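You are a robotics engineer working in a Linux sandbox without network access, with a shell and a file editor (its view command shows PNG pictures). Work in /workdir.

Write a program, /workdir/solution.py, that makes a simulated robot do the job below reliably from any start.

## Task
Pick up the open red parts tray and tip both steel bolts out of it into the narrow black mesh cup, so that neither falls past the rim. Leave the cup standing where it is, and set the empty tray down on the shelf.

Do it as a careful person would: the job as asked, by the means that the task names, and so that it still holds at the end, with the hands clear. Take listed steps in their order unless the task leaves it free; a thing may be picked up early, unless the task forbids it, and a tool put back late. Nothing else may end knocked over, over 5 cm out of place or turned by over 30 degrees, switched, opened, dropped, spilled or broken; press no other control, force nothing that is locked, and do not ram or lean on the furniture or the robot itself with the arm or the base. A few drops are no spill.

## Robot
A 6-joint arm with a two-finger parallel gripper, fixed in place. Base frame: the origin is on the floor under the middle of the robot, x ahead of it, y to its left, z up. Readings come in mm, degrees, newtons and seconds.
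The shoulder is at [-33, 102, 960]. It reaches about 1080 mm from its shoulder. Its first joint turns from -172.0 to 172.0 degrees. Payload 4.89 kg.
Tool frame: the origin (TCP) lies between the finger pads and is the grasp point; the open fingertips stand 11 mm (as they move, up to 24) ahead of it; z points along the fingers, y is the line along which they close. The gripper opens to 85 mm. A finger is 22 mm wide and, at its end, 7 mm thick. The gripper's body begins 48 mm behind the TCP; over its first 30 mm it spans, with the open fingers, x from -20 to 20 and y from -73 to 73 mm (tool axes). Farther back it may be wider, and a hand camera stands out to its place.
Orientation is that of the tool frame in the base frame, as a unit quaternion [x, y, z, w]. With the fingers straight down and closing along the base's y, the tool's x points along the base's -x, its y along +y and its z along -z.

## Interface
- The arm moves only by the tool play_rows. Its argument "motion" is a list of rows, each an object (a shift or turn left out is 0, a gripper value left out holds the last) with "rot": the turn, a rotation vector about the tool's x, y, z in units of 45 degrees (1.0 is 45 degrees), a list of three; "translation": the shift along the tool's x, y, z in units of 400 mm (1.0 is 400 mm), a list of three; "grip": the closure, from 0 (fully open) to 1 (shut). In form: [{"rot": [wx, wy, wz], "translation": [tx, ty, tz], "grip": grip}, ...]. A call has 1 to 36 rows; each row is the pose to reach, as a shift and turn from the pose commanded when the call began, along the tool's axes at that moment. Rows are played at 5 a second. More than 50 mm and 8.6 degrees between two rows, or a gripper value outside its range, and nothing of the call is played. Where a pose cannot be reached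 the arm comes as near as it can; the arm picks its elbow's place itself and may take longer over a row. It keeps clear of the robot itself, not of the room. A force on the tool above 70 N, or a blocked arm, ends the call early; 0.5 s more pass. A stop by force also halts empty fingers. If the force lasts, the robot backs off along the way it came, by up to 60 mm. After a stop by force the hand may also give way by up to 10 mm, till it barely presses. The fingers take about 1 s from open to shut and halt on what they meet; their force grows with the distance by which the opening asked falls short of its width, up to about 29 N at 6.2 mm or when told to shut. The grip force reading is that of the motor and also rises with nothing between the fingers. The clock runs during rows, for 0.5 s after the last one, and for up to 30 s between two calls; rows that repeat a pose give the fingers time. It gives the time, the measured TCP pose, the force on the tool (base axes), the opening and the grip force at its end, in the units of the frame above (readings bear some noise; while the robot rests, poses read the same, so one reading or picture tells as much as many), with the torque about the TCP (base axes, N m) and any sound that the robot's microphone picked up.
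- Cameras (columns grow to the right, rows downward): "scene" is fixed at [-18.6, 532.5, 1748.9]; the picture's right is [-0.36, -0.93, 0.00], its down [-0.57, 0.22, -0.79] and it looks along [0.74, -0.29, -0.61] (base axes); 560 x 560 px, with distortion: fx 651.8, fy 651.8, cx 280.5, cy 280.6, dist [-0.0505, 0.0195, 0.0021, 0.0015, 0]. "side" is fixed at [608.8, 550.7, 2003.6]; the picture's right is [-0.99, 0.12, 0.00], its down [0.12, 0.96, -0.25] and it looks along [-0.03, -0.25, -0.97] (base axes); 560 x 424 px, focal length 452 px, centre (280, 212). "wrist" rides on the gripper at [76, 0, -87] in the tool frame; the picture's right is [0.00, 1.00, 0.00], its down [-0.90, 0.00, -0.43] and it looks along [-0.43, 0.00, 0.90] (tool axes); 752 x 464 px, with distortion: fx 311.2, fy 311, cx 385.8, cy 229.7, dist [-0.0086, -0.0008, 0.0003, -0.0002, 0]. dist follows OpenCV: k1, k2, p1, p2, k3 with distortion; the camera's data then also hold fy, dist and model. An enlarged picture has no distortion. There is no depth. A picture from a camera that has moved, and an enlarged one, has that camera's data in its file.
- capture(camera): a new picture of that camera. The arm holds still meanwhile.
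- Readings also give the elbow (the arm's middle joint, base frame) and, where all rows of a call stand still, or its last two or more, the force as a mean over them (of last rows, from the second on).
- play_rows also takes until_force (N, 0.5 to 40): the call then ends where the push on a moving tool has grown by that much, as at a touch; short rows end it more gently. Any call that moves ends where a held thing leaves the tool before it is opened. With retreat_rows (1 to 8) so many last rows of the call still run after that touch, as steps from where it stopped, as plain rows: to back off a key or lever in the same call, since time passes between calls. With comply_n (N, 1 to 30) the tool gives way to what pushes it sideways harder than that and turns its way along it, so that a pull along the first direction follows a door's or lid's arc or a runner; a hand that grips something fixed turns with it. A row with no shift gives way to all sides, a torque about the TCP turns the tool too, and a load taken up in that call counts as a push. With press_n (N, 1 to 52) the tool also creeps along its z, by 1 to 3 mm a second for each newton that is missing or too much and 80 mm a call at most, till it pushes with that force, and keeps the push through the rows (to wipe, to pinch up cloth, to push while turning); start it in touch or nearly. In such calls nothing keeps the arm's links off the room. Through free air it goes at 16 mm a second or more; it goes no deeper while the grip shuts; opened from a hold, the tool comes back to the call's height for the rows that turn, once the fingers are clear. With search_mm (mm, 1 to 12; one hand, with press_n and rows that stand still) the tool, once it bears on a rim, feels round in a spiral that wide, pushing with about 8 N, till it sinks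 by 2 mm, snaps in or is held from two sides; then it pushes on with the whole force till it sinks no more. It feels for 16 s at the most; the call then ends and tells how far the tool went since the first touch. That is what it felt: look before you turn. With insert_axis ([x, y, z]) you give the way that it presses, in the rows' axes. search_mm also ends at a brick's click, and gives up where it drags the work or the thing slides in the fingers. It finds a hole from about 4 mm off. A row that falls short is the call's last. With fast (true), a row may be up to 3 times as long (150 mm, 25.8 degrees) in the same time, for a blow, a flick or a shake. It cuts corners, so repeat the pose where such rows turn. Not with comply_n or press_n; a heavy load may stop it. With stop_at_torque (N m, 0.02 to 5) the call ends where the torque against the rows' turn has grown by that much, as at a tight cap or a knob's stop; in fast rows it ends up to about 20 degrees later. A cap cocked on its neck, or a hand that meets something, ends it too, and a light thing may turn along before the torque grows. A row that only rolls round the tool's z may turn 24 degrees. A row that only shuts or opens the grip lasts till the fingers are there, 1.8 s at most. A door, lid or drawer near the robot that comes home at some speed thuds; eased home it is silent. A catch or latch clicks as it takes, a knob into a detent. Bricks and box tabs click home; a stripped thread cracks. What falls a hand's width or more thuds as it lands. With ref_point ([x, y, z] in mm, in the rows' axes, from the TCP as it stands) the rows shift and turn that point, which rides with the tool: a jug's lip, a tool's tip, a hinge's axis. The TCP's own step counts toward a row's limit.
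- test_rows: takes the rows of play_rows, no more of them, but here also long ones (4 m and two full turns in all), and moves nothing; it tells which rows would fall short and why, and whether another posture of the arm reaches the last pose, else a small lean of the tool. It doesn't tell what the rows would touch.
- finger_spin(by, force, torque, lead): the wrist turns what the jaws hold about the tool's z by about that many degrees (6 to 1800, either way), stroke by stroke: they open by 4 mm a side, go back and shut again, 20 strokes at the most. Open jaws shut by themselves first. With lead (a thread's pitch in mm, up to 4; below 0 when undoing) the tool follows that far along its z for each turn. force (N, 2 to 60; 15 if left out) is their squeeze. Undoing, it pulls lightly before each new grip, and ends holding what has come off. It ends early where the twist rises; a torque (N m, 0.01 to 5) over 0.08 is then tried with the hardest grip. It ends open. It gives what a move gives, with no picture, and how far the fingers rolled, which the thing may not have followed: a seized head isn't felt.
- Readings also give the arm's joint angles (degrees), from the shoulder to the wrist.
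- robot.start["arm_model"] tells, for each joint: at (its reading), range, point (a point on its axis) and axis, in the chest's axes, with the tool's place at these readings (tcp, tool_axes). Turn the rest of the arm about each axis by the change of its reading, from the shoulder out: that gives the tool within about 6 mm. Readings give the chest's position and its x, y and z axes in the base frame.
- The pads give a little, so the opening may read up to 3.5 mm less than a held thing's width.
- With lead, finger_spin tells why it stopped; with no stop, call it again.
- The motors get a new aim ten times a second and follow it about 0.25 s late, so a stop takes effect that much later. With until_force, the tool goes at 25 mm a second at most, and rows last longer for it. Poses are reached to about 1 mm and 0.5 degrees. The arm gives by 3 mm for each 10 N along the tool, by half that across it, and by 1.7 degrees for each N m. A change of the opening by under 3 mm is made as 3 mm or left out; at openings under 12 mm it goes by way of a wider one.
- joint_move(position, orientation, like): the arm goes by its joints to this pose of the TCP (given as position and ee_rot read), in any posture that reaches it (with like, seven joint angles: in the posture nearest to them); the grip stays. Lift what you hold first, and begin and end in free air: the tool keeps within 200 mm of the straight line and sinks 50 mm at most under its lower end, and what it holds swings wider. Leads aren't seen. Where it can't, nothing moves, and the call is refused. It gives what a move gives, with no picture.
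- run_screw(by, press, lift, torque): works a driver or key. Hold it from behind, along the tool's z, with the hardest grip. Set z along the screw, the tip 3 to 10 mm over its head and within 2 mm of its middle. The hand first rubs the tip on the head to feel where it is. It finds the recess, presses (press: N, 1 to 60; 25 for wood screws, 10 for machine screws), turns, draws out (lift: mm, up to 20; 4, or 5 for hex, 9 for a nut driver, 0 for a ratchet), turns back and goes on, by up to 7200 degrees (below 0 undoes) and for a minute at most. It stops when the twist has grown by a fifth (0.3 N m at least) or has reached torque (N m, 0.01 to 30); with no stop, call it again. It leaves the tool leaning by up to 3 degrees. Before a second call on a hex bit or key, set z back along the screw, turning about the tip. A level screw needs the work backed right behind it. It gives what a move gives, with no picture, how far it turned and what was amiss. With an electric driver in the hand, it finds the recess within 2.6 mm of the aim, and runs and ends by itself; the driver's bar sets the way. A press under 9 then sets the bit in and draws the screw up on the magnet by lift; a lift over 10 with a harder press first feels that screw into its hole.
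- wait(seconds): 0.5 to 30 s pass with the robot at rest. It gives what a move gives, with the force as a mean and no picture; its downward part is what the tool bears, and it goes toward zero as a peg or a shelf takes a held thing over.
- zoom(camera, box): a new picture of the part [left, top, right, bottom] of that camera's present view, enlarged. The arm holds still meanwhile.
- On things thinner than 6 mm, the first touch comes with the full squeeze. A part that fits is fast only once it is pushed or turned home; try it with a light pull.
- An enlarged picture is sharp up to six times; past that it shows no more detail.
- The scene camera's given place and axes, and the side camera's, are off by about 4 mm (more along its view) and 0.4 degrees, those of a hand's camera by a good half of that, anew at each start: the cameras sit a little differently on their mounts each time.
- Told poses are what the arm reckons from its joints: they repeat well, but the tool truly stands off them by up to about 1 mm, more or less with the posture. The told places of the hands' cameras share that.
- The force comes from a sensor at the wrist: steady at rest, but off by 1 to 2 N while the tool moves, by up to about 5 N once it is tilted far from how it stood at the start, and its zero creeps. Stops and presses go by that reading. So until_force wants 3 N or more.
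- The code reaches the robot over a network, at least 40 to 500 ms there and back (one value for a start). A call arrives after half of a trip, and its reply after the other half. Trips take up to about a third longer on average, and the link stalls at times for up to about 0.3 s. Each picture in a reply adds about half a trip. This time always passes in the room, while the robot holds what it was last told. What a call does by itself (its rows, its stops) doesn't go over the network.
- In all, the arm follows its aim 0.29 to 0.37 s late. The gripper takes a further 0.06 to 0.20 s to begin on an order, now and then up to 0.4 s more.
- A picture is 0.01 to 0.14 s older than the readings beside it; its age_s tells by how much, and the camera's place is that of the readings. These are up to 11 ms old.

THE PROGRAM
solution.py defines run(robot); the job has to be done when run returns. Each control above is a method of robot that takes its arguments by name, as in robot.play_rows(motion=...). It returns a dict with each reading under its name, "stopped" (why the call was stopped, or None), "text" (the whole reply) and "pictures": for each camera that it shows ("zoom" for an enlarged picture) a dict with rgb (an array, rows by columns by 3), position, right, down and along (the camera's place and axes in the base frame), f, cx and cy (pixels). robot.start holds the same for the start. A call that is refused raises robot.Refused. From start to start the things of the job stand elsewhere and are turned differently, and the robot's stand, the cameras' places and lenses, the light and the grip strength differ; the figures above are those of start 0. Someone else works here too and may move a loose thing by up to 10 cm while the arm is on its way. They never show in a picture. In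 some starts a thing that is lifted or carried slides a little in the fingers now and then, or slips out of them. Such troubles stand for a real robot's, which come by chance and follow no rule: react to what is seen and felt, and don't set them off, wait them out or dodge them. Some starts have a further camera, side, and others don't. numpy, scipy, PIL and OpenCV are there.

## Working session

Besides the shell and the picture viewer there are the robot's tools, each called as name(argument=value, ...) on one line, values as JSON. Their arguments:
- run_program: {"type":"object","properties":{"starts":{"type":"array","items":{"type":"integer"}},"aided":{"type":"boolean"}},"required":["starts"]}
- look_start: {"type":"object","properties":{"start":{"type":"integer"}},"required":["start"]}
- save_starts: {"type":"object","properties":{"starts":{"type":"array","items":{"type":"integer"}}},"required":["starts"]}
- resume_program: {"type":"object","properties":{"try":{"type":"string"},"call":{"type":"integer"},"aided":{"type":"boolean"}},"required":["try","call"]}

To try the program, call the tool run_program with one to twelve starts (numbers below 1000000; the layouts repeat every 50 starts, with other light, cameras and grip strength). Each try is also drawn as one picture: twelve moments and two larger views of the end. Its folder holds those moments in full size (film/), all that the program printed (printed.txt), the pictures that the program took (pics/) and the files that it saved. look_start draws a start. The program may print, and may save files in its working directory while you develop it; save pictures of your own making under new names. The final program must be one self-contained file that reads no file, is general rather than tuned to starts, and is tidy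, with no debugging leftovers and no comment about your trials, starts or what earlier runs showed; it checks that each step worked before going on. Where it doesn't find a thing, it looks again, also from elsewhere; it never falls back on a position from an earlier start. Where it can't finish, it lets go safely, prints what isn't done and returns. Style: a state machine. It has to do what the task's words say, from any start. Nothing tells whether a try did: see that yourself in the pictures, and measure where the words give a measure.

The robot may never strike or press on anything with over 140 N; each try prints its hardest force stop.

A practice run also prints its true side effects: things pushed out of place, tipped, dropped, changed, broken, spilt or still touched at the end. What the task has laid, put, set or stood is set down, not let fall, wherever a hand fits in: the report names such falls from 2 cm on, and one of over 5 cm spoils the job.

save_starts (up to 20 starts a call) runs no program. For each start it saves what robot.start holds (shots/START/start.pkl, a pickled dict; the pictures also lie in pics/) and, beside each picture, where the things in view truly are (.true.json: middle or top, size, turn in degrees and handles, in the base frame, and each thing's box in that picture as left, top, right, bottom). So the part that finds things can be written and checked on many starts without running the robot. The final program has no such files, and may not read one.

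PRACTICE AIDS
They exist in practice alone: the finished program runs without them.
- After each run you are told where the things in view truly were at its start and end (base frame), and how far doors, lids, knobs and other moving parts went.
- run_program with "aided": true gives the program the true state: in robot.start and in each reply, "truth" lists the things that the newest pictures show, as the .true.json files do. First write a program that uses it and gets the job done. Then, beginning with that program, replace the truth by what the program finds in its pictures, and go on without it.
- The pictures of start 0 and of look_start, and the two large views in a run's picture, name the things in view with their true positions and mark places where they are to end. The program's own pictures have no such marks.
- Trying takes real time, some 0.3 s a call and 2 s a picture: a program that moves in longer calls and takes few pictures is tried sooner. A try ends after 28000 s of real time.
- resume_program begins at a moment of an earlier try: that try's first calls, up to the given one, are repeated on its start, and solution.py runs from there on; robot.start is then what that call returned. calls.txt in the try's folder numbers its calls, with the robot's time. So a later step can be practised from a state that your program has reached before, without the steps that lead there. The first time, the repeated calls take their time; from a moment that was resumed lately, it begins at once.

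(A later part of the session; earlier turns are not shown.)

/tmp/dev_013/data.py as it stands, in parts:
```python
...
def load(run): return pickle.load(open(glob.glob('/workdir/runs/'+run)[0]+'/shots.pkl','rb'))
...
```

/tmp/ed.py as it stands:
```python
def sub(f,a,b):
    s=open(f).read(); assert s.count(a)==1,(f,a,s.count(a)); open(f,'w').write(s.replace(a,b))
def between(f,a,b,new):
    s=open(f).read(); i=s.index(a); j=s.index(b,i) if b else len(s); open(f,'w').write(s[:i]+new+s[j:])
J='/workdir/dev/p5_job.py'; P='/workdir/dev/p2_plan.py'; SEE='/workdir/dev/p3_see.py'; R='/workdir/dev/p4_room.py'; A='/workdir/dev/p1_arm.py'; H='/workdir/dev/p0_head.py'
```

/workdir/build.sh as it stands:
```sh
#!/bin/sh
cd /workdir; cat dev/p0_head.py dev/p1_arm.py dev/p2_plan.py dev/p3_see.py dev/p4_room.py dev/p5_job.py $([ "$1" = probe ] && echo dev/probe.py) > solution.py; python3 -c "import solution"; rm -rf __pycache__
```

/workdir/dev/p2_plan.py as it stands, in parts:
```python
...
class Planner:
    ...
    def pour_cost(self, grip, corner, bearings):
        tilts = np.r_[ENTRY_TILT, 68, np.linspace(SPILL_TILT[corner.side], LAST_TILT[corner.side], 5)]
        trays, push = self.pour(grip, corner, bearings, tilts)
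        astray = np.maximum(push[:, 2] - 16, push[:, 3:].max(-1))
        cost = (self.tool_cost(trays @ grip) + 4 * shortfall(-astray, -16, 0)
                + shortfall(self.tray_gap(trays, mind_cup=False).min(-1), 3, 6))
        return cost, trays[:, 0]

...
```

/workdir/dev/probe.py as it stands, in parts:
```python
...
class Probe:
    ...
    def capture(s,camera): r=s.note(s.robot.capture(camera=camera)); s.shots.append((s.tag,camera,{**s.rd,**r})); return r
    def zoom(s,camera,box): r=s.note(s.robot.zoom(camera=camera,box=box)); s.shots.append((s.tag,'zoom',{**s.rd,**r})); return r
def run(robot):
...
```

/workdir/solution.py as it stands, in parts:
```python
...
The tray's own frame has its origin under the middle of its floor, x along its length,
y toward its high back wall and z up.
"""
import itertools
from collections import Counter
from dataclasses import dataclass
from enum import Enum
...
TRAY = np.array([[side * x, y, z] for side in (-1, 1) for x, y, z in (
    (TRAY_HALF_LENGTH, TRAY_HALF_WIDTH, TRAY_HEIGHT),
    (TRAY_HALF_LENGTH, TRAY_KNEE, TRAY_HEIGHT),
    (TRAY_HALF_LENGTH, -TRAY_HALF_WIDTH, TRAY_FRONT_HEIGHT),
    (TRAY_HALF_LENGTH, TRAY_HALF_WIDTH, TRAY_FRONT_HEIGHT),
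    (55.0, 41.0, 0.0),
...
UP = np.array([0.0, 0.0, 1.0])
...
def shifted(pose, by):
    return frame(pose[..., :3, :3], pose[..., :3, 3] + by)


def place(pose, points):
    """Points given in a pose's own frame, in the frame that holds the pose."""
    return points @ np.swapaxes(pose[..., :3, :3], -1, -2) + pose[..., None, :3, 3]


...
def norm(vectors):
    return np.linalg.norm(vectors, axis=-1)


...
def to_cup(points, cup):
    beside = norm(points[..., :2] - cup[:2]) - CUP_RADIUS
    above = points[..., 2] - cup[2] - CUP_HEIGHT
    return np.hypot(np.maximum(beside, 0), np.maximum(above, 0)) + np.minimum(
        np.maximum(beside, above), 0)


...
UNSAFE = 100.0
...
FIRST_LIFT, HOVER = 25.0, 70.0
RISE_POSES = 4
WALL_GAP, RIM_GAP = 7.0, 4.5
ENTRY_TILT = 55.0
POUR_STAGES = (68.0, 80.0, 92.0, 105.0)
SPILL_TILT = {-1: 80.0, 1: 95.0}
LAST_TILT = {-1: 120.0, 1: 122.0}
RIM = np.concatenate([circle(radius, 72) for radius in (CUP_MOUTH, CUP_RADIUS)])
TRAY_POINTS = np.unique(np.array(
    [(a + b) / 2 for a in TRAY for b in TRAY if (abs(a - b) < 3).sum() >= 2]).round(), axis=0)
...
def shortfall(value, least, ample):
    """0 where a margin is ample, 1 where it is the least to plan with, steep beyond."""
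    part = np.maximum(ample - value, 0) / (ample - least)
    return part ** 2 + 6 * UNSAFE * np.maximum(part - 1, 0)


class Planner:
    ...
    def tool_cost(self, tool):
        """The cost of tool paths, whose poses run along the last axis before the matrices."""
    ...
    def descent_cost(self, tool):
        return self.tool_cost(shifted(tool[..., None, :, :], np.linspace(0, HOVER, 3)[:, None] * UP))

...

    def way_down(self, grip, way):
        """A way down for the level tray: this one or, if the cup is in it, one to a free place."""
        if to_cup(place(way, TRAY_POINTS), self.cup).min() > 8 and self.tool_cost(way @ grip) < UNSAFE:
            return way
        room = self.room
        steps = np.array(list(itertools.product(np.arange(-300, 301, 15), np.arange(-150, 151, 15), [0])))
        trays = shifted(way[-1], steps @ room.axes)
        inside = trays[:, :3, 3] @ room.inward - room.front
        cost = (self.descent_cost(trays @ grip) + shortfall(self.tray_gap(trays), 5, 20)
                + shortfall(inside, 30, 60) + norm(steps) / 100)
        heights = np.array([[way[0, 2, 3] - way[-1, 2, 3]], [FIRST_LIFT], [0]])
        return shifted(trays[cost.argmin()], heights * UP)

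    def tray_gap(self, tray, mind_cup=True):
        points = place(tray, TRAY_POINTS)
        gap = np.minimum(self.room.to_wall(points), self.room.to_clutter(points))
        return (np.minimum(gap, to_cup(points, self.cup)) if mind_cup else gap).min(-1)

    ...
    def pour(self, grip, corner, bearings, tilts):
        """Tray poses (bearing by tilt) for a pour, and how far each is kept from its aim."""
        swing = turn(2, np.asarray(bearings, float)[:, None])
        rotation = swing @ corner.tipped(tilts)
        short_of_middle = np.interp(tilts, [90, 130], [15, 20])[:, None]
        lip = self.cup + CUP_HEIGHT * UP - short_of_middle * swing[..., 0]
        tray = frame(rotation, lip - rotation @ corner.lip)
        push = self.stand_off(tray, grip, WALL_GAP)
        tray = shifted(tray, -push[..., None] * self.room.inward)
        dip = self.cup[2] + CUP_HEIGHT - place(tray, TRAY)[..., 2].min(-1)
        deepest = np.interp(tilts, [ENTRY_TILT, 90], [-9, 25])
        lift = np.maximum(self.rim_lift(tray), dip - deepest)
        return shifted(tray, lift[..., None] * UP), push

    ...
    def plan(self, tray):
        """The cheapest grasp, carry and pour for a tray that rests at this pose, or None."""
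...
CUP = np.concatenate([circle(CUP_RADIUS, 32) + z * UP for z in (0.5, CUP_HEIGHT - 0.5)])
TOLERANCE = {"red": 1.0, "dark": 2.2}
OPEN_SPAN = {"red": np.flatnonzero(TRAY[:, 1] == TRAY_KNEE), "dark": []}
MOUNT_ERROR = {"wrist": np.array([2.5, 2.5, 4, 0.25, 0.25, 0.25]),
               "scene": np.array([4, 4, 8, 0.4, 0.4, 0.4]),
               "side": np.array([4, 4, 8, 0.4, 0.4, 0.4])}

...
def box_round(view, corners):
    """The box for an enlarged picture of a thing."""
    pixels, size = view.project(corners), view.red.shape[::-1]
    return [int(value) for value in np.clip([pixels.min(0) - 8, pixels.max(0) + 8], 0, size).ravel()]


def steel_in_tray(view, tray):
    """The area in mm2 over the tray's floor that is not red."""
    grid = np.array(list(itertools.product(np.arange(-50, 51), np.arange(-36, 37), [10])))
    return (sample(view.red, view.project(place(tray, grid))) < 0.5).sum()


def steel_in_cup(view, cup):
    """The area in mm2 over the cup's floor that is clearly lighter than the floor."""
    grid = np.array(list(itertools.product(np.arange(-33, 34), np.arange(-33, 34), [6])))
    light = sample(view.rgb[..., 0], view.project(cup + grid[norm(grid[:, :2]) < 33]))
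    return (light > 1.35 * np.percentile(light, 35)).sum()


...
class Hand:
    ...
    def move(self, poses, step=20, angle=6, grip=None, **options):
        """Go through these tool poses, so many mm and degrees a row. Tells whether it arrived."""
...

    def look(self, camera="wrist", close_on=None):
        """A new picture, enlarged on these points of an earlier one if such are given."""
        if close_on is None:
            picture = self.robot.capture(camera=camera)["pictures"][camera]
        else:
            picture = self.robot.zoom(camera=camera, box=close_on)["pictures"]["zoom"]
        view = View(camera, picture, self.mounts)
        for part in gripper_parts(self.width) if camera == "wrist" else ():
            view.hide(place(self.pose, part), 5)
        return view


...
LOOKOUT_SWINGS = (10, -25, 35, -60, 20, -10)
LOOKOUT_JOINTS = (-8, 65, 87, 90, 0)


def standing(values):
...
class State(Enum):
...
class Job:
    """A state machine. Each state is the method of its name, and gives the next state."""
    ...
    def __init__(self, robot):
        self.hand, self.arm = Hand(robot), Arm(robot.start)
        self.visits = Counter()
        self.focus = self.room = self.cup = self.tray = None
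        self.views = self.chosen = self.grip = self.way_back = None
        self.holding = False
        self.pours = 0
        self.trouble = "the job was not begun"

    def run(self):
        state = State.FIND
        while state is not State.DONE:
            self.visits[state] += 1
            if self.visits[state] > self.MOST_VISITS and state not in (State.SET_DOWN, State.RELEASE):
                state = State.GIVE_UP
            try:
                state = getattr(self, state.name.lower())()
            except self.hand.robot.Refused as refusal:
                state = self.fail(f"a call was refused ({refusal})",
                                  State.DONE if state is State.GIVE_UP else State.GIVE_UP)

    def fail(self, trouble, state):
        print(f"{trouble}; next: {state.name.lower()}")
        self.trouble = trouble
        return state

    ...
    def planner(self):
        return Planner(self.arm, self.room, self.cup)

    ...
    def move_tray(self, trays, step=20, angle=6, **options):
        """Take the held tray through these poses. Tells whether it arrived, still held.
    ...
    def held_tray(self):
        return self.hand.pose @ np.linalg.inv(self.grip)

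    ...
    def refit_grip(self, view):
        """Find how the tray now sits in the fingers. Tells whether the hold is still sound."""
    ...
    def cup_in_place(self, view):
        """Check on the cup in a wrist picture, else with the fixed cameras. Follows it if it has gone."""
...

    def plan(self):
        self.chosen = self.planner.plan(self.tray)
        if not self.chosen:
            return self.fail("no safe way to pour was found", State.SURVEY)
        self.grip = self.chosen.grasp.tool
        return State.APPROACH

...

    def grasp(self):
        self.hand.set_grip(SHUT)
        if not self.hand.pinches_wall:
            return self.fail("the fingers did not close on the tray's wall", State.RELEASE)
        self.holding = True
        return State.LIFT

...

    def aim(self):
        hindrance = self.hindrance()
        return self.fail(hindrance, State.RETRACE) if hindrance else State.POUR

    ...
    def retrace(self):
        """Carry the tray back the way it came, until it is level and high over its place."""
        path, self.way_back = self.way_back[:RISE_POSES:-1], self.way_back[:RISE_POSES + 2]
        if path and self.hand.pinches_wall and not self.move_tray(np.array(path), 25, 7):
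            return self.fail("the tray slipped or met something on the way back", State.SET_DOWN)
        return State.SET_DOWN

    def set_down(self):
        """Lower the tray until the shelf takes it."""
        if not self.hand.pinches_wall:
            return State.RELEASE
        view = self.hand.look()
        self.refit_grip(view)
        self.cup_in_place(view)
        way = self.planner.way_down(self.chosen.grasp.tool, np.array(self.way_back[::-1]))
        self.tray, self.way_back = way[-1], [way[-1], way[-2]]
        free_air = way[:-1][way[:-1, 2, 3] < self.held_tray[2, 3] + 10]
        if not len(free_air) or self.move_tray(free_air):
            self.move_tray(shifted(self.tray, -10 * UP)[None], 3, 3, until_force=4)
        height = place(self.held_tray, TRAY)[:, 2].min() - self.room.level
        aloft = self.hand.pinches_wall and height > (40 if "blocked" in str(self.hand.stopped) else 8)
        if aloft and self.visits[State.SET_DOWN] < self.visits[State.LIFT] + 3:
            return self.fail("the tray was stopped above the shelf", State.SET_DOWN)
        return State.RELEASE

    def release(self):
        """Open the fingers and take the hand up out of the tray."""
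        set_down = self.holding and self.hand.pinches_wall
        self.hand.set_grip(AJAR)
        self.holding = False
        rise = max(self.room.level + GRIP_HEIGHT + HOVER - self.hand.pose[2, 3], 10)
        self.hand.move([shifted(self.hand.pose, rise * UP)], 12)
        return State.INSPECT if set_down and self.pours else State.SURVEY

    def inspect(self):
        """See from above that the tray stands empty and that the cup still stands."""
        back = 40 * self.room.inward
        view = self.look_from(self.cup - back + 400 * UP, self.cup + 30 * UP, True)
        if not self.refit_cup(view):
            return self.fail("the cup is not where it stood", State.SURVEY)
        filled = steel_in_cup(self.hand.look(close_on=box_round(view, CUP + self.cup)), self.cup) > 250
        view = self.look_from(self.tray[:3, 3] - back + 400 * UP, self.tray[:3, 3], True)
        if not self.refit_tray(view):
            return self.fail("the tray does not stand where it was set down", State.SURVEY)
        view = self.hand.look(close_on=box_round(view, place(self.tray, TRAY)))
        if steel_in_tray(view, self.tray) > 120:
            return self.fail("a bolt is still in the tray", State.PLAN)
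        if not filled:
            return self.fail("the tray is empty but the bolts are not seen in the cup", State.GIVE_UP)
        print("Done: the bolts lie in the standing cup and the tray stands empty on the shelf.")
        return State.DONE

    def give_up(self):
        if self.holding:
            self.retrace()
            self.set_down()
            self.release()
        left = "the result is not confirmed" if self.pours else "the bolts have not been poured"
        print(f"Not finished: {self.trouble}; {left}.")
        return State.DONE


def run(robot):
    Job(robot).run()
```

```bash
cd /workdir && cat > /tmp/e3.py <<'EOF'
exec(open('/tmp/ed.py').read())
between(P,'    def way_down(self','        heights = np.array([[way[0, 2, 3]','''    def way_down(self, grip, way, barred):
        """A way down for the level tray: this one or, if it is not free, one to another place."""
        def apart(trays):
            return sum(shortfall(norm(trays[..., :3, 3] - spot), 70, 100) for spot in barred)

        cup_gap = to_cup(place(way, TRAY_POINTS), self.cup).min()
        if cup_gap > 8 and self.tool_cost(way @ grip) + apart(way[-1]) < UNSAFE:
            return way
        room = self.room
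        steps = np.array(list(itertools.product(range(-300, 301, 15), range(-150, 151, 15), [0])))
        trays = shifted(way[-1], steps @ room.axes)
        inside = trays[:, :3, 3] @ room.inward - room.front
        cost = (self.descent_cost(trays @ grip) + shortfall(self.tray_gap(trays), 5, 20)
                + shortfall(inside, 55, 80) + apart(trays) + norm(steps) / 100)
''')
between(J,'    def set_down(self):','    def release(self):','''    def set_down(self):
        """Lower the tray until the shelf takes it. If it is stopped sooner, try another place."""
        if not self.hand.pinches_wall:
            return State.RELEASE
        view = self.hand.look()
        self.refit_grip(view)
        self.cup_in_place(view)
        way = self.planner.way_down(self.chosen.grasp.tool, np.array(self.way_back[::-1]), self.barred)
        self.tray = way[-1]
        free_air = way[:-1][way[:-1, 2, 3] < self.held_tray[2, 3] + 10]
        if not len(free_air) or self.move_tray(free_air):
            self.move_tray(shifted(self.tray, -10 * UP)[None], 3, 3, until_force=4)
        height = place(self.held_tray, TRAY)[:, 2].min() - self.room.level
        if not self.hand.pinches_wall or height < 10 or len(self.barred) > 2:
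            return State.RELEASE
        self.barred.append(self.tray[:3, 3])
        self.way_back = [self.tray, shifted(self.tray, (height + FIRST_LIFT) * UP)]
        self.hand.move([shifted(self.hand.pose, FIRST_LIFT * UP)], 10)
        return self.fail("the tray was stopped above the shelf", State.SET_DOWN)

''')
sub(J,'        self.holding = False\n        self.pours = 0\n','        self.barred = []\n        self.holding = False\n        self.pours = 0\n')
between(J,'    def give_up(self):','\n\ndef run(robot)','''    def give_up(self):
        """Say what is left undone, and put down what is held."""
        left = "the result is not confirmed" if self.pours else "the bolts have not been poured"
        print(f"Not finished: {self.trouble}; {left}.")
        if self.holding:
            self.retrace()
            self.set_down()
            self.release()
        return State.DONE
''')
sub(J,'''            except self.hand.robot.Refused as refusal:
                state = self.fail(f"a call was refused ({refusal})",
''','''            except (self.hand.robot.Refused, ValueError) as error:
                state = self.fail(f"{state.name.lower()} could not go on ({error})",
''')
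sub(J,'''    def look(self, camera="wrist", close_on=None):
        """A new picture, enlarged on these points of an earlier one if such are given."""
        if close_on is None:''','''    def look(self, camera="wrist", box=None):
        """A new picture: the whole view, or this box of it enlarged."""
        if box is None:''')
sub(J,'box=close_on)','box=box)')
s=open(J).read().replace('close_on=','box='); open(J,'w').write(s)
sub(J,'''        filled = steel_in_cup(self.hand.look(box=box_round(view, CUP + self.cup)), self.cup) > 250
''','''        view = self.hand.look(box=box_round(view, CUP + self.cup))
        filled = steel_in_cup(view, self.cup) > 2 * BOLT_AREA
''')
sub(J,'steel_in_tray(view, self.tray) > 120','steel_in_tray(view, self.tray) > BOLT_AREA')
sub(J,'LOOKOUT_JOINTS = (-8, 65, 87, 90, 0)\n','LOOKOUT_JOINTS = (-8, 65, 87, 90, 0)\nBOLT_AREA = 125  # The least that shows of a bolt from above, in mm2.\n')
sub(J,'    def plan(self):\n','    def plan(self):\n        """Choose the wall to pinch, the corner to pour from and the way to the cup."""\n')
sub(J,'    def grasp(self):\n','    def grasp(self):\n        """Pinch the tray\'s wall."""\n')
sub(J,'    def aim(self):\n','    def aim(self):\n        """Before any bolt can leave, see how the tray is held and where the cup stands."""\n')
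sub(H,'''y toward its high back wall and z up.
''','''y toward its high back wall and z up.

The class Job, at the end, is the state machine. The parts before it give it the arm's
kinematics, a planner for grasp, carry and pour, and the fitting of outlines to pictures.
''')
sub(P,'''RISE_POSES = 4
WALL_GAP, RIM_GAP = 7.0, 4.5
ENTRY_TILT = 55.0
''','''RISE_POSES = 4
WALL_GAP, RIM_GAP = 7.0, 4.5

# Tilts of the pour; the last two tables are for a front (-1) and a back (1) corner.
ENTRY_TILT = 55.0
''')
sub(P,'LAST_TILT = {-1: 120.0, 1: 122.0}\n','LAST_TILT = {-1: 120.0, 1: 122.0}\n\n')
sub(P,'''        """Tray poses (bearing by tilt) for a pour, and how far each is kept from its aim."""
''','''        """Tray poses (bearing by tilt) for a pour, and how far each is kept from its aim.

        The lip stays short of the cup's middle, since the bolts leave it moving forward.
        """
''')
sub(SEE,'TOLERANCE = {','\n# For the "red" tray and the "dark" cup: by how many mm an outline may miss, and the corners\n# between which the thing is open, so that its outline there is no edge.\nTOLERANCE = {')
sub(SEE,'"dark": []}\n','"dark": []}\n\n# How far each camera may sit off its told pose: a shift and a rotation vector.\n')
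EOF
python3 /tmp/e3.py && ./build.sh probe && cat >> solution.py <<'EOF'
_sd=Job.set_down
def set_down(self):
    first=self.visits[State.SET_DOWN]==1
    if first: self.room.level-=15
    out=_sd(self)
    if first: self.room.level+=15
    return out
Job.set_down=set_down
EOF
python3 -c "import solution"
```

```text
(no output)
```

run_program(starts=[212,213,216,218], aided=true)

```text
start 212: the program ran to its end; ended at 183 s after 83 calls; force stops 0; side effects: none; picture: runs/022_start212/film.png
truly, at the start (base frame, mm): red parts tray middle [738.0, 447.0, 944.0], turned 151.0 degrees; pen pot middle [879.0, 478.0, 967.0], turned -161.0 degrees; medium hex bolt middle [737.0, 446.0, 929.0], turned 148.0 degrees; short hex bolt middle [712.0, 468.0, 929.0], turned -36.0 degrees
truly, at the end (base frame, mm): red parts tray middle [685.0, 521.0, 944.0], turned 151.0 degrees; pen pot middle [876.0, 476.0, 967.0], turned -162.0 degrees; medium hex bolt middle [885.0, 477.0, 929.0], turned 85.0 degrees; short hex bolt middle [859.0, 472.0, 936.0], turned -173.0 degrees; rivet set box middle [672.0, 678.0, 1018.0], turned -45.0 degrees; bit case snap lid middle [565.0, 686.0, 969.0], turned to -0.0 degrees (shut 0.0, open 100.0); short hammer middle [529.0, 588.0, 935.0], turned -45.0 degrees; red bit case middle [566.0, 687.0, 941.0], turned -45.0 degrees; hand wheel middle [629.0, 290.0, 835.0], turned to 0.0 degrees (shut 0.0, open 360.0); long measuring tape middle [424.0, 715.0, 950.0], turned 35.0 degrees
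truly, parts that move: hand wheel turns from 0 (shut) to 360 (open) degrees: 0 at the start, 0 to 0 on the way, 0 at the end; bit case snap lid turns from 0 (shut) to 100 (open) degrees: -0 at the start, -0 to -0 on the way, -0 at the end
plan 55.6 1 -1 b230 at[-56.2   2. ] z[-0.  -0.8 -0.6] cam0.8
the pour is no longer safe; next: set_down
the tray was stopped above the shelf; next: set_down
plan 4.8 -1 -1 b220 at[56.2  2. ] z[-0.  -0.8 -0.6] cam0.8
Done: the bolts lie in the standing cup and the tray stands empty on the shelf.

start 213: the program ran to its end; ended at 155 s after 56 calls; force stops 0; side effects: none; picture: runs/022_start213/film.png
truly, at the start (base frame, mm): red parts tray middle [666.0, 446.0, 944.0], turned 73.0 degrees; pen pot middle [750.0, 301.0, 967.0], turned 94.0 degrees; medium hex bolt middle [665.0, 446.0, 929.0], turned 70.0 degrees; short hex bolt middle [681.0, 476.0, 929.0], turned -114.0 degrees
truly, at the end (base frame, mm): red parts tray middle [762.0, 456.0, 944.0], turned 73.0 degrees; pen pot middle [751.0, 299.0, 967.0], turned 95.0 degrees; medium hex bolt middle [763.0, 311.0, 929.0], turned 55.0 degrees; short hex bolt middle [762.0, 277.0, 945.0], turned -167.0 degrees; rivet set box middle [637.0, 643.0, 1018.0], turned -45.0 degrees; bit case snap lid middle [530.0, 650.0, 969.0], turned to -0.0 degrees (shut 0.0, open 100.0); short hammer middle [494.0, 553.0, 935.0], turned -45.0 degrees; hand wheel middle [594.0, 255.0, 835.0], turned to 0.0 degrees (shut 0.0, open 360.0); red bit case middle [531.0, 652.0, 941.0], turned -45.0 degrees
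truly, parts that move: bit case snap lid turns from 0 (shut) to 100 (open) degrees: -0 at the start, -0 to -0 on the way, -0 at the end; hand wheel turns from 0 (shut) to 360 (open) degrees: 0 at the start, 0 to 0 on the way, 0 at the end
plan 0.6 1 -1 b280 at[-56.2   6. ] z[-0.  -0.5 -0.9] cam0.5
the tray was stopped above the shelf; next: set_down
Done: the bolts lie in the standing cup and the tray stands empty on the shelf.

start 216: the program ran to its end; ended at 121 s after 63 calls; force stops 0; side effects: none; picture: runs/022_start216/film.png
truly, at the start (base frame, mm): red parts tray middle [840.0, 481.0, 944.0], turned 42.0 degrees; pen pot middle [889.0, 326.0, 967.0], turned -127.0 degrees; medium hex bolt middle [839.0, 482.0, 929.0], turned 39.0 degrees; short hex bolt middle [868.0, 500.0, 929.0], turned -144.0 degrees
truly, at the end (base frame, mm): red parts tray middle [745.0, 469.0, 944.0], turned 42.0 degrees; pen pot middle [883.0, 317.0, 967.0], turned -125.0 degrees; medium hex bolt middle [896.0, 314.0, 929.0], turned 160.0 degrees; short hex bolt middle [886.0, 328.0, 929.0], turned -174.0 degrees; rivet set box middle [672.0, 678.0, 1018.0], turned -45.0 degrees; bit case snap lid middle [565.0, 686.0, 969.0], turned to -0.0 degrees (shut 0.0, open 100.0); short hammer middle [529.0, 588.0, 935.0], turned -45.0 degrees; hand wheel middle [629.0, 290.0, 835.0], turned to 0.0 degrees (shut 0.0, open 360.0); red bit case middle [566.0, 687.0, 941.0], turned -45.0 degrees
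truly, parts that move: bit case snap lid turns from 0 (shut) to 100 (open) degrees: -0 at the start, -0 to -0 on the way, -0 at the end; hand wheel turns from 0 (shut) to 360 (open) degrees: 0 at the start, 0 to 0 on the way, 0 at the end
plan 10.1 1 -1 b190 at[ 0.  41.1] z[ 0.8  0.  -0.6] cam-0.8
the tray was stopped above the shelf; next: set_down
Done: the bolts lie in the standing cup and the tray stands empty on the shelf.

start 218: the program ran to its end; ended at 115 s after 58 calls; force stops 0; side effects: none; picture: runs/022_start218/film.png
truly, at the start (base frame, mm): red parts tray middle [580.0, 409.0, 944.0], turned 5.0 degrees; pen pot middle [829.0, 270.0, 967.0], turned 153.0 degrees; medium hex bolt middle [580.0, 410.0, 929.0], turned 2.0 degrees; short hex bolt middle [613.0, 407.0, 929.0], turned 178.0 degrees
truly, at the end (base frame, mm): red parts tray middle [665.0, 451.0, 944.0], turned 5.0 degrees; pen pot middle [829.0, 274.0, 967.0], turned 148.0 degrees; medium hex bolt middle [844.0, 275.0, 929.0], turned -159.0 degrees; short hex bolt middle [831.0, 260.0, 934.0], turned -109.0 degrees; rivet set box middle [566.0, 643.0, 1018.0], turned -45.0 degrees; bit case snap lid middle [459.0, 650.0, 969.0], turned to -0.0 degrees (shut 0.0, open 100.0); short hammer middle [423.0, 553.0, 935.0], turned -45.0 degrees; red bit case middle [460.0, 652.0, 941.0], turned -45.0 degrees; hand wheel middle [523.0, 255.0, 835.0], turned to 0.0 degrees (shut 0.0, open 360.0)
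truly, parts that move: bit case snap lid turns from 0 (shut) to 100 (open) degrees: -0 at the start, -0 to -0 on the way, -0 at the end; hand wheel turns from 0 (shut) to 360 (open) degrees: 0 at the start, 0 to 0 on the way, 0 at the end
plan 0.0 -1 1 b140 at[56.2  7. ] z[ 0.   0.8 -0.6] cam0.8
the tray was stopped above the shelf; next: set_down
Done: the bolts lie in the standing cup and the tray stands empty on the shelf.
```

```bash
cd /workdir && cat /tmp/ov.py; cat dev/truthroom.py; cat dev/plandbg.py; cut -c1-230 runs/022_start212/log.txt | head -24; grep -h "^plan" runs/01[35]_start{12,62,112}/log.txt 2>/dev/null | cut -c1-200
```

```text
exec(open('/workdir/dev/env.py').read())
def overlay(v,corners,look,reach=3):
    im=shown(v); e=find_edges(v,look,corners,reach)
    hull=cv2.convexHull(v.project(corners).round().astype(np.int32)); cv2.polylines(im,[hull],True,(255,255,0),1)
    err=e.errors(v,corners)
    for p,m in zip(e.pixels,err): cv2.circle(im,tuple(p.round().astype(int).tolist()),2,(0,255,0) if abs(m)<1+v.scale(corners.mean(0)) else (255,0,255),-1)
    cv2.putText(im,f"{(abs(err)<1+v.scale(corners.mean(0))).sum()} {len(err)} {e.in_sight}",(10,20),0,.6,(0,255,255),2)
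    return im
def replay(r,k=0):
    S=load(r); job,V,occ,ok=resurvey(S,k)
    job.chosen=job.planner.plan(job.tray); job.grip=job.chosen.grasp.tool; job.views=V
    for s in [s for s in S if s[0]=='approach' and s[1]=='wrist'][:3]:
        v=view_of(s,job.hand.mounts); job.refit_tray(v); V.append(v)
    job.fit_both(V,job.tray,(5,3,2),True); return S,job

def truth_room(rivet):
    n=np.array([1,1,0])/2**.5; a=np.cross(n,UP); rivet=np.array(rivet,float)
    wall=rivet@n+45; room=Room(918.,n,wall-260,wall,rivet+250*a)
    C=(room.cells()-rivet*[1,1,0]-918*UP)@room.axes.T
    occ=np.zeros(room.shape,bool)
    for c,s in (((0,0),(250,50,200)),((-82,-68),(110,75,46)),((-39,-165),(154,96,34)),((-202,-150),(120,120,64)),((440,-33),(173,40,16)),((753,-105),(80,40,66)),((-420,-90),(230,200,130))):
        occ|=(abs(C[...,0]-c[0])<s[0]/2)&(abs(C[...,1]-c[1])<s[1]/2)&(C[...,2]<s[2])
    room.fill(occ); return room
import sys
src=open('/workdir/dev/plantest.py').read().split("if __name__")[0]; exec(src)
riv={0:(50,50),1:(0,0),2:(0,0),4:(50,50),5:(-50,0),6:(50,50),8:(50,100),12:(0,100),16:(0,100),18:(0,0),19:(50,50),11:(0,0)}
def parts(P,tool):
    room=P.room; joints, reach, links = P.arm.solve(tool)
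    balls = np.concatenate([place(tool, HAND[:, :3]), links], -2); radii = np.r_[HAND[:, 3], np.full(links.shape[-2], LINK_RADIUS)]
    s=''
    for nme,g in (('wall',room.to_wall(balls)),('surf',room.to_surface(balls)),('clut',room.to_clutter(balls)),('cup',to_cup(balls,P.cup))):
        g=g-radii; k=np.unravel_index(g.argmin(),g.shape); s+=f'{nme} {g.min():.0f}@{k[0]},b{k[1]} '
    own = norm(balls[..., :len(HAND) - 2, None, :] - links[..., None, 3:, :]); own=(own - HAND[:-2, 3:] - LINK_RADIUS).min()
    return s+f'own {own:.0f} reach {reach.min():.0f}@{reach.argmin()} q4 {joints[:,3].min():.0f}..{joints[:,3].max():.0f} q5 {joints[:,4].min():.0f}..{joints[:,4].max():.0f} q6 {joints[0,5]:.0f}..{joints[-1,5]:.0f}'
i=int(sys.argv[1]); da,ds=riv[i]
th={t['name']:t for t in json.load(open(f'/workdir/shots/{i}/pics/000_scene.true.json'))['things']}
room=truth_room(np.array([602,607,0])+da*a+ds*n)
t=th['red parts tray']; tray=frame(turn(2,t['yaw']),[*t['centre'][:2],918]); cup=np.array([*th['pen pot']['centre'][:2],918.])
P=Planner(arm,room,cup); B=np.arange(0,360,10.)
rows=[]
for g in wall_grasps():
    d=shifted(tray @ g.tool, np.array([[0], [35], [70]]) * UP); c=P.tool_cost(d)
    for co in g.corners:
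        cs,ends=P.pour_cost(g.tool,co,B)
        tilts = np.r_[ENTRY_TILT,68, np.linspace(SPILL_TILT[co.side], LAST_TILT[co.side], 5)]
        for k in np.argsort(cs)[:1]:
            tr,push=P.pour(g.tool,co,[B[k]],tilts); cc=P.carry(g.tool,shifted(tray,25*UP),ends[k],co,B[k],ENTRY_TILT)[0]
            rows.append((cs[k]+0.02*min(c,100)+0.02*min(cc,100),f"{g.tool[:2,3].round()} {(-g.tool[:2,2]).round(1)} c{g.tool[2,0]:+.1f} g{c:.1f} ({co.end},{co.side}) p{cs[k]:.1f} c{cc:.1f} b={wrap(B[k]-225)} "+parts(P,tr[0]@g.tool)+f" {push[0,:5].round()}"+(' || '+parts(P,d) if c>100 and cs[k]<100 else '')))
for r in sorted(rows)[:int(sys.argv[2])]: print(r[1])
find t=0.0 w=85.2 ff=0.1 cup [876. 480. 920.]
overview t=5.8 w=22.5 ff=0.0 cup [879.  479.5 911. ] tray [735.8 447.3 911. ] 150.8 | ERR tray [-2.2  0.3 -6.8] cup [-0.   1.5 -7. ]
survey t=29.4 w=22.5 ff=0.1 cup [881.8 478.9 917.2] tray [739.4 447.6 917.2] 150.6 room 45.2 739 1001 mount [ 0.2  3.7 -1.3 -0.2 -0.2  0.1] | ERR tray [ 1.4  0.6 -0.6] cup [ 2.8  0.9 -0.8]
plan t=29.4 w=22.5 ff=0.1 cup [881.8 478.9 917.2] tray [739.4 447.6 917.2] 150.6 plan 55.6 1 -1 b230 at[-56.2   2. ] z[-0.  -0.8 -0.6] cam0.8 | ERR tray [ 1.4  0.6 -0.6] cup [ 2.8  0.9 -0.8]
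   refit_tray wrist True [[68, 70]]
   refit_cup wrist True [[99, 100]] [881.8 478.9 917.2]
   refit_tray wrist True [[83, 84]]
   refit_tray wrist True [[105, 105]]
approach t=46.3 w=22.5 ff=0.1 cup [881.7 478.8 917.3] tray [739.5 447.7 917.3] 150.6 | ERR tray [ 1.5  0.7 -0.5] cup [ 2.7  0.8 -0.7]
grasp t=49.0 w=3.3 ff=20.6 cup [881.7 478.8 917.3] tray [739.5 447.7 917.3] 150.6 | ERR tray [-0.9 -0.7 -1.1] cup [ 2.7  0.8 -0.7]
   refit_grip wrist True [[84, 84]] [-1.2 -0.7 -1.4  0.5  0.   0.1]
   refit_cup wrist True [[121, 123]] [881.7 478.8 917.3]
lift t=51.1 w=3.3 ff=20.8 cup [881.7 478.8 917.3] tray [739.5 447.7 917.3] 150.6 | ERR tray [ 1.1  0.7 -0.7] cup [ 2.7  0.8 -0.7]
   refit_grip wrist True [[83, 84]] [-1.4 -1.  -1.   0.7  0.1  0.1]
   refit_cup wrist True [[120, 122]] [881.7 478.8 917.3]
stopped in set_down 56.7 stopped in row 11: the force on the tool changed by as much as was ask
set_down t=58.5 w=3.3 ff=20.6 cup [881.7 478.8 917.3] tray [739.5 447.7 917.3] 150.6 | ERR tray [ 1.7  1.  -1.1] cup [ 2.7  0.8 -0.7]
   refit_grip wrist True [[83, 84]] [-1.4 -1.1 -0.8  0.8  0.   0.2]
   refit_cup wrist True [[115, 116]] [881.7 478.8 917.3]
stopped in set_down 64.3 stopped in row 11: the force on the tool changed by as much as was ask
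set_down t=64.3 w=3.3 ff=20.6 cup [881.7 478.8 917.3] tray [686.3 521.8 917.3] 150.6 | ERR tray [ 1.5  0.8 -0.4] cup [ 2.7  0.8 -0.7]
release t=68.4 w=21.9 ff=0.1 cup [881.7 478.8 917.3] tray [686.3 521.8 917.3] 150.6 | ERR tray [ 2.3  0.8 -0.5] cup [ 2.7  0.8 -0.7]
survey t=95.5 w=21.9 ff=0.1 cup [881.6 478.8 917.2] tray [685.9 522.1 917.2] 150.8 room 44.4 743 1007 mount [ 0.2  3.7 -0.9 -0.2 -0.3  0.2] | ERR tray [ 1.9  1.1 -0.6] cup [ 2.6  0.8 -0.8]
plan t=95.5 w=21.9 ff=0.1 cup [881.6 478.8 917.2] tray [685.9 522.1 917.2] 150.8 plan 4.8 -1 -1 b220 at[56.2  2. ] z[-0.  -0.8 -0.6] cam0.8 | ERR tray [ 1.9  1.1 -0.6] cup [ 2.6  0.8 -0.8]
plan t=31.1 w=22.0 ff=0.2 cup [880.9 478.  916.9] tray [738.6 447.1 916.9] 150.6 plan 2.5 1 -1 b230 at[-56.2   2. ] z[-0.  -0.8 -0.6] cam0.8
plan t=27.2 w=22.1 ff=0.1 cup [881.4 478.6 916.8] tray [738.4 447.6 916.8] 150.5 plan 2.6 1 -1 b230 at[-56.2   2. ] z[-0.  -0.8 -0.6] cam0.8
```

View /workdir/runs/022_start212/film.png

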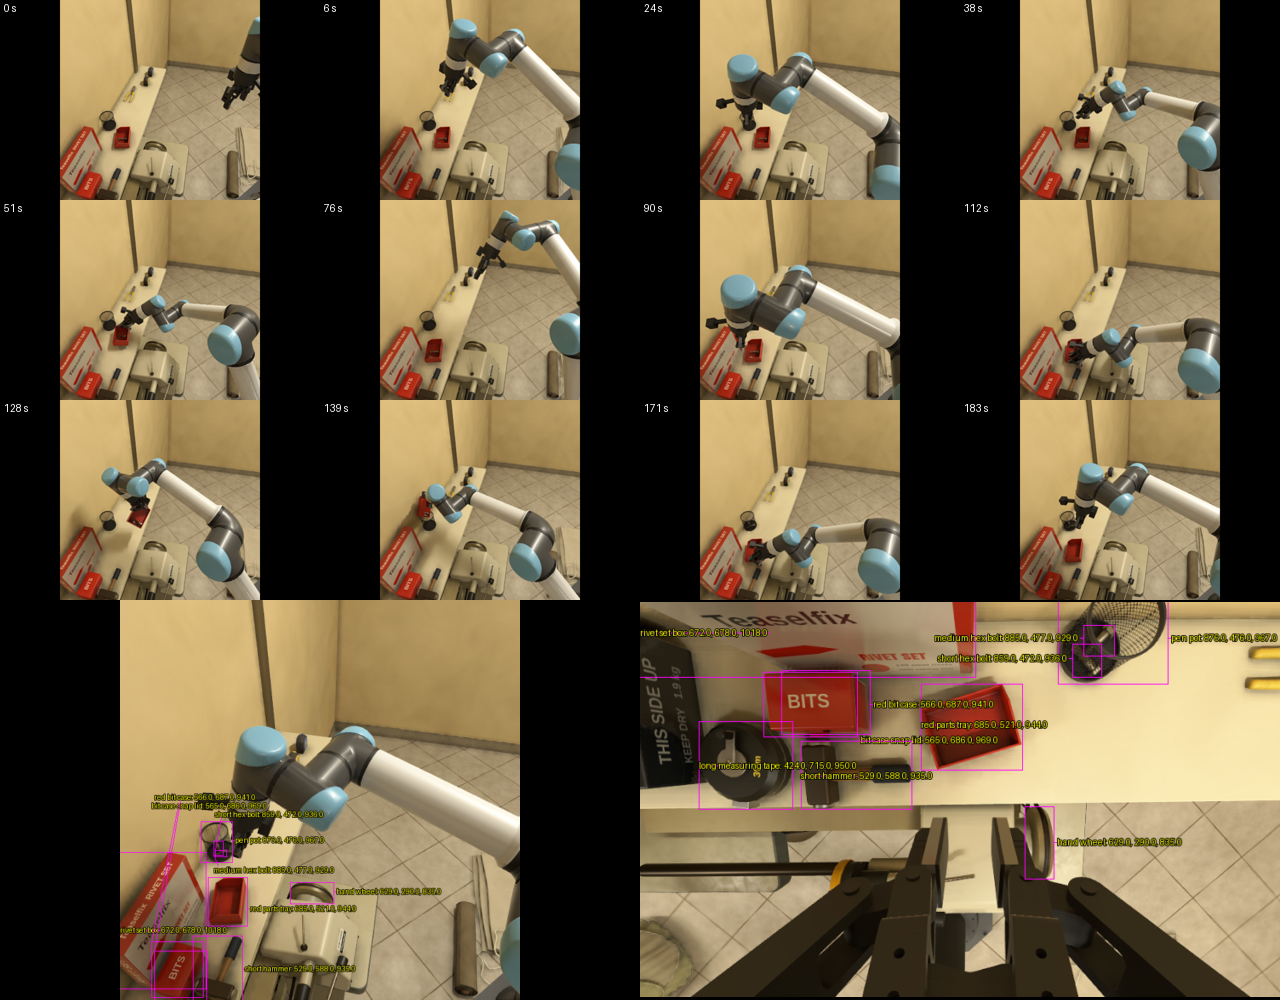

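```bash
cd /workdir && grep -H "^OFF" runs/01[67]*/log.txt | cut -c6-120; cat dev/env.py; cat dev/dip.py | head -30
```

```text
016_start101/log.txt:OFF 16 0 side -1 E wall 211 in [1, 1] cup moved [2. 2.]
016_start102/log.txt:OFF 16 180 side 1 E wall 190 in [1, 1] cup moved [ 1.5 -2.6]
016_start103/log.txt:OFF 16 315 side -1 B wall 214 in [0, 1] cup moved [-0.6  9. ]
016_start104/log.txt:OFF 16 315 side -1 B wall 166 in [1, 0] cup moved [-0.9  0.5]
016_start105/log.txt:OFF 16 45 side 1 E wall 192 in [1, 0] cup moved [8.4 1.4]
016_start109/log.txt:OFF 16 225 side -1 B wall 212 in [1, 1] cup moved [0.9 8.2]
016_start110/log.txt:OFF 16 225 side -1 E wall 170 in [1, 1] cup moved [1.3 1.5]
016_start111/log.txt:OFF 16 90 side -1 B wall 58 in [1, 1] cup moved [-0.5  2.2]
016_start113/log.txt:OFF 16 45 side 1 E wall 208 in [1, 1] cup moved [ 2. -0.]
016_start115/log.txt:OFF 16 45 side 1 E wall 114 in [1, 1] cup moved [-1.6 -1.5]
016_start117/log.txt:OFF 16 45 side -1 B wall 125 in [0, 1] cup moved [-1.3  1.5]
016_start119/log.txt:OFF 16 225 side 1 E wall 137 in [1, 1] cup moved [2.1 2.4]
017_start151/log.txt:OFF [-11.  17.] side -1 E wall 212 in [1, 1] cup moved [3. 2.]
017_start152/log.txt:OFF [-11.  17.] side 1 E wall 180 in [1, 1] cup moved [5.6 7.3]
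017_start153/log.txt:OFF [-22.   0.] side -1 B wall 221 in [1, 1] cup moved [3.8 1.7]
017_start154/log.txt:OFF [-22.   0.] side -1 B wall 160 in [1, 1] cup moved [1.5 2.6]
017_start155/log.txt:OFF [-11.  17.] side 1 E wall 195 in [1, 1] cup moved [5.2 3. ]
017_start159/log.txt:OFF [-22.   0.] side -1 B wall 204 in [1, 1] cup moved [8.3 2.3]
017_start160/log.txt:OFF [-11. -17.] side -1 E wall 170 in [1, 1] cup moved [ 1.5 -1.3]
017_start161/log.txt:OFF [-11.  17.] side -1 B wall 55 in [1, 1] cup moved [ 9.2 -0.1]
017_start163/log.txt:OFF [-11. -17.] side -1 E wall 208 in [1, 1] cup moved [ 8. -2.]
017_start165/log.txt:OFF [-22.   0.] side 1 E wall 111 in [1, 1] cup moved [1.5 6.9]
017_start167/log.txt:OFF [-11.  17.] side -1 B wall 125 in [1, 0] cup moved [0.9 2.1]
017_start169/log.txt:OFF [-11.  17.] side 1 E wall 143 in [1, 1] cup moved [ 2.5 -4.3]
exec(''.join(open(f'/workdir/dev/{n}.py').read() for n in ('p0_head','p1_arm','p2_plan','p3_see','p4_room','p5_job','data')))
import numpy as np
from scipy.spatial import ConvexHull
from scipy.spatial.transform import Rotation as Rot
V=np.array([[sx*a,b,c] for sx in (-1,1) for a,b,c in ((57.5,42.4,52.4),(57.5,-14.7,52.4),(57.4,-42.4,29.5),(57.5,42.4,29.5),(55,41,0),(55,-40.7,0))])
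eq=ConvexHull(V).equations
ang=np.radians(np.arange(0,360,4)); rim=np.concatenate([np.stack([r*np.cos(ang),r*np.sin(ang)],1) for r in (35.5,38,40.5)])
def lip_height(R,lip,off,c=4):
    n=eq[:,:3]@R.T; h=-eq[:,3]-eq[:,:3]@lip+c
    p=rim-off; rest=h-p@n[:,:2].T
    nz=np.where(abs(n[:,2])<1e-6,1e-6,n[:,2]); z=rest/nz
    lo=np.where(nz<0,z,-1e9).max(1); hi=np.where(nz>0,z,1e9).min(1)
    return (-lo[lo<=hi]).max()
for name,lip,sy in (('front',V[8],-1),('back',V[6],1)):
  for phi in (35,45,55):
    print(name,phi)
    d=np.array([np.cos(np.radians(phi)),sy*np.sin(np.radians(phi))])
    for th in (60,80,90,100,110,120,130,140):
        R=(Rot.from_euler('y',th,degrees=True)*Rot.from_euler('z',-np.arctan2(d[1],d[0]))).as_matrix()
        s=f'  th {th}: '
        for f in (-16,-8,0,8):
            hs=[(lip_height(R,lip,np.array([f,l])),l) for l in range(-12,13,2)]
            s+=f' f{f}: {lip_height(R,lip,np.array([f,0])):5.1f} best {min(hs)[0]:5.1f}@{min(hs)[1]:3d} |'
        print(s)
```

```bash
cd /workdir && python3 - <<'EOF'
import glob,re,json,numpy as np
n=np.array([1,1])/2**.5; out=[]
for f in sorted(glob.glob('runs/0[12]*/log.txt')):
    s=int(f.split('start')[1].split('/')[0]); L=s%50
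    try: th={t['name']:t for g in glob.glob(f'shots/{L}/pics/*.true.json') for t in json.load(open(g))['things']}
    except Exception as e: continue
    if 'rivet set box' not in th: continue
    for l in open(f):
        if l.startswith('survey') and 'room' in l:
            cup=np.array([float(x) for x in re.search(r'cup \[([^]]*)\]',l).group(1).split()]); a,fr,w=map(float,re.search(r'room (\S+) (\S+) (\S+)',l).groups())
            est=w-cup[:2]@[np.cos(np.radians(a)),np.sin(np.radians(a))]
            true=np.array(th['rivet set box']['centre'][:2])@n+45-np.array(th['pen pot']['centre'][:2])@n
            out.append((L,round(true),round(est-true,1))); break
out.sort(key=lambda o:o[1]); print(out[:24]); e=np.array([o[2] for o in out]); print(len(e),np.percentile(e,[0,5,25,50,75,95,100]))
EOF
```

```text
[]Traceback (most recent call last):
  File "<stdin>", line 14, in <module>
    return _quantile_unchecked(
        a, q, axis, out, overwrite_input, method, keepdims, weights)
    return _ureduce(a,
                    func=_quantile_ureduce_func,
    ...<5 lines>...
                    overwrite_input=overwrite_input,
                    method=method)
    r = func(a, **kwargs)
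    result = _quantile(arr,
                       quantiles=q,
    ...<2 lines>...
                       out=out,
                       weights=wgt)
    slices_having_nans = np.isnan(arr[-1, ...])
                                  ~~~^^^^^^^^^
IndexError: index -1 is out of bounds for axis 0 with size 0
```

```bash
cd /workdir && python3 - <<'EOF'
import glob,re,json,numpy as np
riv={0:(673,607),1:(602,607),2:(602,607),3:(637,642.5),4:(673,607),5:(566,643),6:(673,607),7:(637,642.5),8:(708,643),9:(602,607),10:(566,643),11:(602,607),12:(672,678),13:(637,643),16:(672,678),18:(566,643)}
n=np.array([1,1])/2**.5; out=[]
for f in sorted(glob.glob('runs/0[12]*/log.txt')):
    s=int(f.split('start')[1].split('/')[0]); L=s%50
    if L not in riv: continue
    th={t['name']:t for t in json.load(open(f'shots/{L}/pics/000_scene.true.json'))['things']}
    for l in open(f):
        if l.startswith('survey') and 'room' in l:
            cup=np.array([float(x) for x in re.search(r'cup \[([^]]*)\]',l).group(1).split()]); a,fr,w=map(float,re.search(r'room (\S+) (\S+) (\S+)',l).groups())
            est=w-cup[:2]@[np.cos(np.radians(a)),np.sin(np.radians(a))]
            true=np.array(riv[L])@n+45-np.array(th['pen pot']['centre'][:2])@n
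            out.append((L,round(true),float(round(est-true,1)))); break
out.sort(key=lambda o:o[1]); print(out[:24]); e=np.array([o[2] for o in out]); print(len(e),np.percentile(e,[0,5,25,50,75,95,100]))
EOF
```

```text
[(0, 40, 0.7), (12, 40, -0.4), (12, 40, -0.7), (0, 40, -0.3), (12, 40, -0.2), (11, 56, -0.2), (11, 56, 0.2), (11, 56, 0.2), (11, 56, 0.7), (11, 56, 0.9), (6, 57, -0.4), (6, 57, -0.6), (8, 122, -0.3), (8, 122, -0.1), (18, 123, -0.9), (18, 123, -0.5), (18, 123, -0.5), (7, 133, 0.3), (7, 133, 0.3), (7, 133, 1.3), (7, 133, 1.1), (7, 133, 0.5), (16, 140, -0.7), (16, 140, 2.2)]
64 [-0.9   -0.685 -0.3    0.45   1.125  1.77   2.2  ]
```

```bash
cd /workdir && cat > /tmp/e4.py <<'EOF'
exec(open('/tmp/ed.py').read())
sub(P,'WALL_GAP, RIM_GAP = 7.0, 4.5','WALL_GAP, RIM_GAP = 5.0, 4.5')
sub(P,'4 * shortfall(-astray, -16, 0)','7 * shortfall(-astray, -21, 0)')
sub(P,'mind_cup=False).min(-1), 3, 6)','mind_cup=False).min(-1), 2, 4)')
EOF
python3 /tmp/e4.py && ./build.sh probe && (python3 dev/planrand.py 2 250 > /tmp/pr2.txt & python3 dev/planrand.py 3 250 > /tmp/pr3.txt; wait; cat /tmp/pr2.txt /tmp/pr3.txt)
```

```text
[-50, 100] (180, 161, -13, 388, 86) cost 7.60 grip [56.  8.] lean 40 cam dn corner (-1, 1) bearing -95  0.2
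[0, 0] (127, 124, 160, 242, 220) cost 7.38 grip [ 0. 41.] lean 50 cam up corner (1, -1) bearing -5  0.9
[0, 0] (195, 134, -24, 335, 94) cost 10.45 grip [-56.   7.] lean 50 cam dn corner (1, 1) bearing 35  0.5
[50, 0] (190, 69, -25, 310, 218) cost 15.23 grip [ 0. 41.] lean 50 cam dn corner (-1, -1) bearing -85  0.9
[50, 0] (161, 137, 61, 309, 220) cost 30.08 grip [ 0. 41.] lean 50 cam dn corner (1, -1) bearing 5  0.7
[0, 100] (250, 152, 142, 548, 75) cost 8.05 grip [-56.   4.] lean 40 cam dn corner (1, -1) bearing -95  0.9
[0, 100] (271, 135, -28, 513, 108) cost 8.52 grip [56.  8.] lean 40 cam dn corner (-1, 1) bearing -85  0.5
[0, 100] (285, 101, 156, 453, 96) cost 8.08 grip [-56.   4.] lean 40 cam dn corner (1, -1) bearing -95  0.9
[50, 50] (142, 98, 136, 261, 220) cost 5.09 grip [-56.   2.] lean 50 cam up corner (1, -1) bearing 5  1.1
[50, 50] (187, 133, -30, 335, 96) cost 5.04 grip [-56.   7.] lean 50 cam up corner (1, 1) bearing 35  0.5
[0.3 0.9 1.5 2.7] 0.0 {('E', -1, ''): 112, ('E', 1, 'dn'): 3, ('B', -1, ''): 58, ('E', 1, ''): 73, ('B', -1, 'dn'): 2, ('E', -1, 'dn'): 2}
[-50, 100] (104, 114, 86, 210, 204) cost 6.54 grip [-56.   7.] lean 50 cam up corner (1, 1) bearing 5  0.7
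[50, 100] (208, 169, -29, 334, 95) NONE 0.0
[0, 100] (241, 177, -22, 473, 55) cost 7.69 grip [56.  8.] lean 40 cam dn corner (-1, 1) bearing -105  0.2
[0, 50] (109, 85, 168, 238, 219) cost 7.00 grip [ 0. 41.] lean 50 cam up corner (1, -1) bearing -5  0.9
[0, 0] (199, 157, 141, 299, 55) NONE 0.1
[-50, 50] (274, 136, -18, 396, 80) cost 9.36 grip [-56.   7.] lean 50 cam dn corner (1, 1) bearing 35  0.6
[50, 0] (157, 75, 19, 269, 220) cost 6.91 grip [ 0. 41.] lean 50 cam up corner (-1, -1) bearing -5  1.2
[0, 100] (246, 183, -30, 396, 88) cost 7.88 grip [56.  8.] lean 40 cam dn corner (-1, 1) bearing -95  0.2
[-50, 100] (229, 155, -20, 420, 48) cost 6.84 grip [56.  9.] lean 30 cam dn corner (-1, 1) bearing 35  0.2
[0, 50] (213, 145, -64, 303, 49) cost 14.71 grip [56.  7.] lean 50 cam up corner (-1, 1) bearing -25  0.4
[-50, 50] (129, 104, 5, 262, 213) NONE 0.7
[0, 50] (210, 85, -5, 290, 216) cost 6.02 grip [ 0. 41.] lean 50 cam up corner (1, -1) bearing -5  1.0
[50, 100] (124, 66, 21, 210, 204) cost 7.27 grip [-56.   7.] lean 50 cam up corner (1, 1) bearing -5  1.0
[0.3 0.9 1.5 2.5] 0.012 {('E', -1, ''): 86, ('B', -1, ''): 70, ('E', 1, ''): 87, ('E', 1, 'dn'): 4}
```

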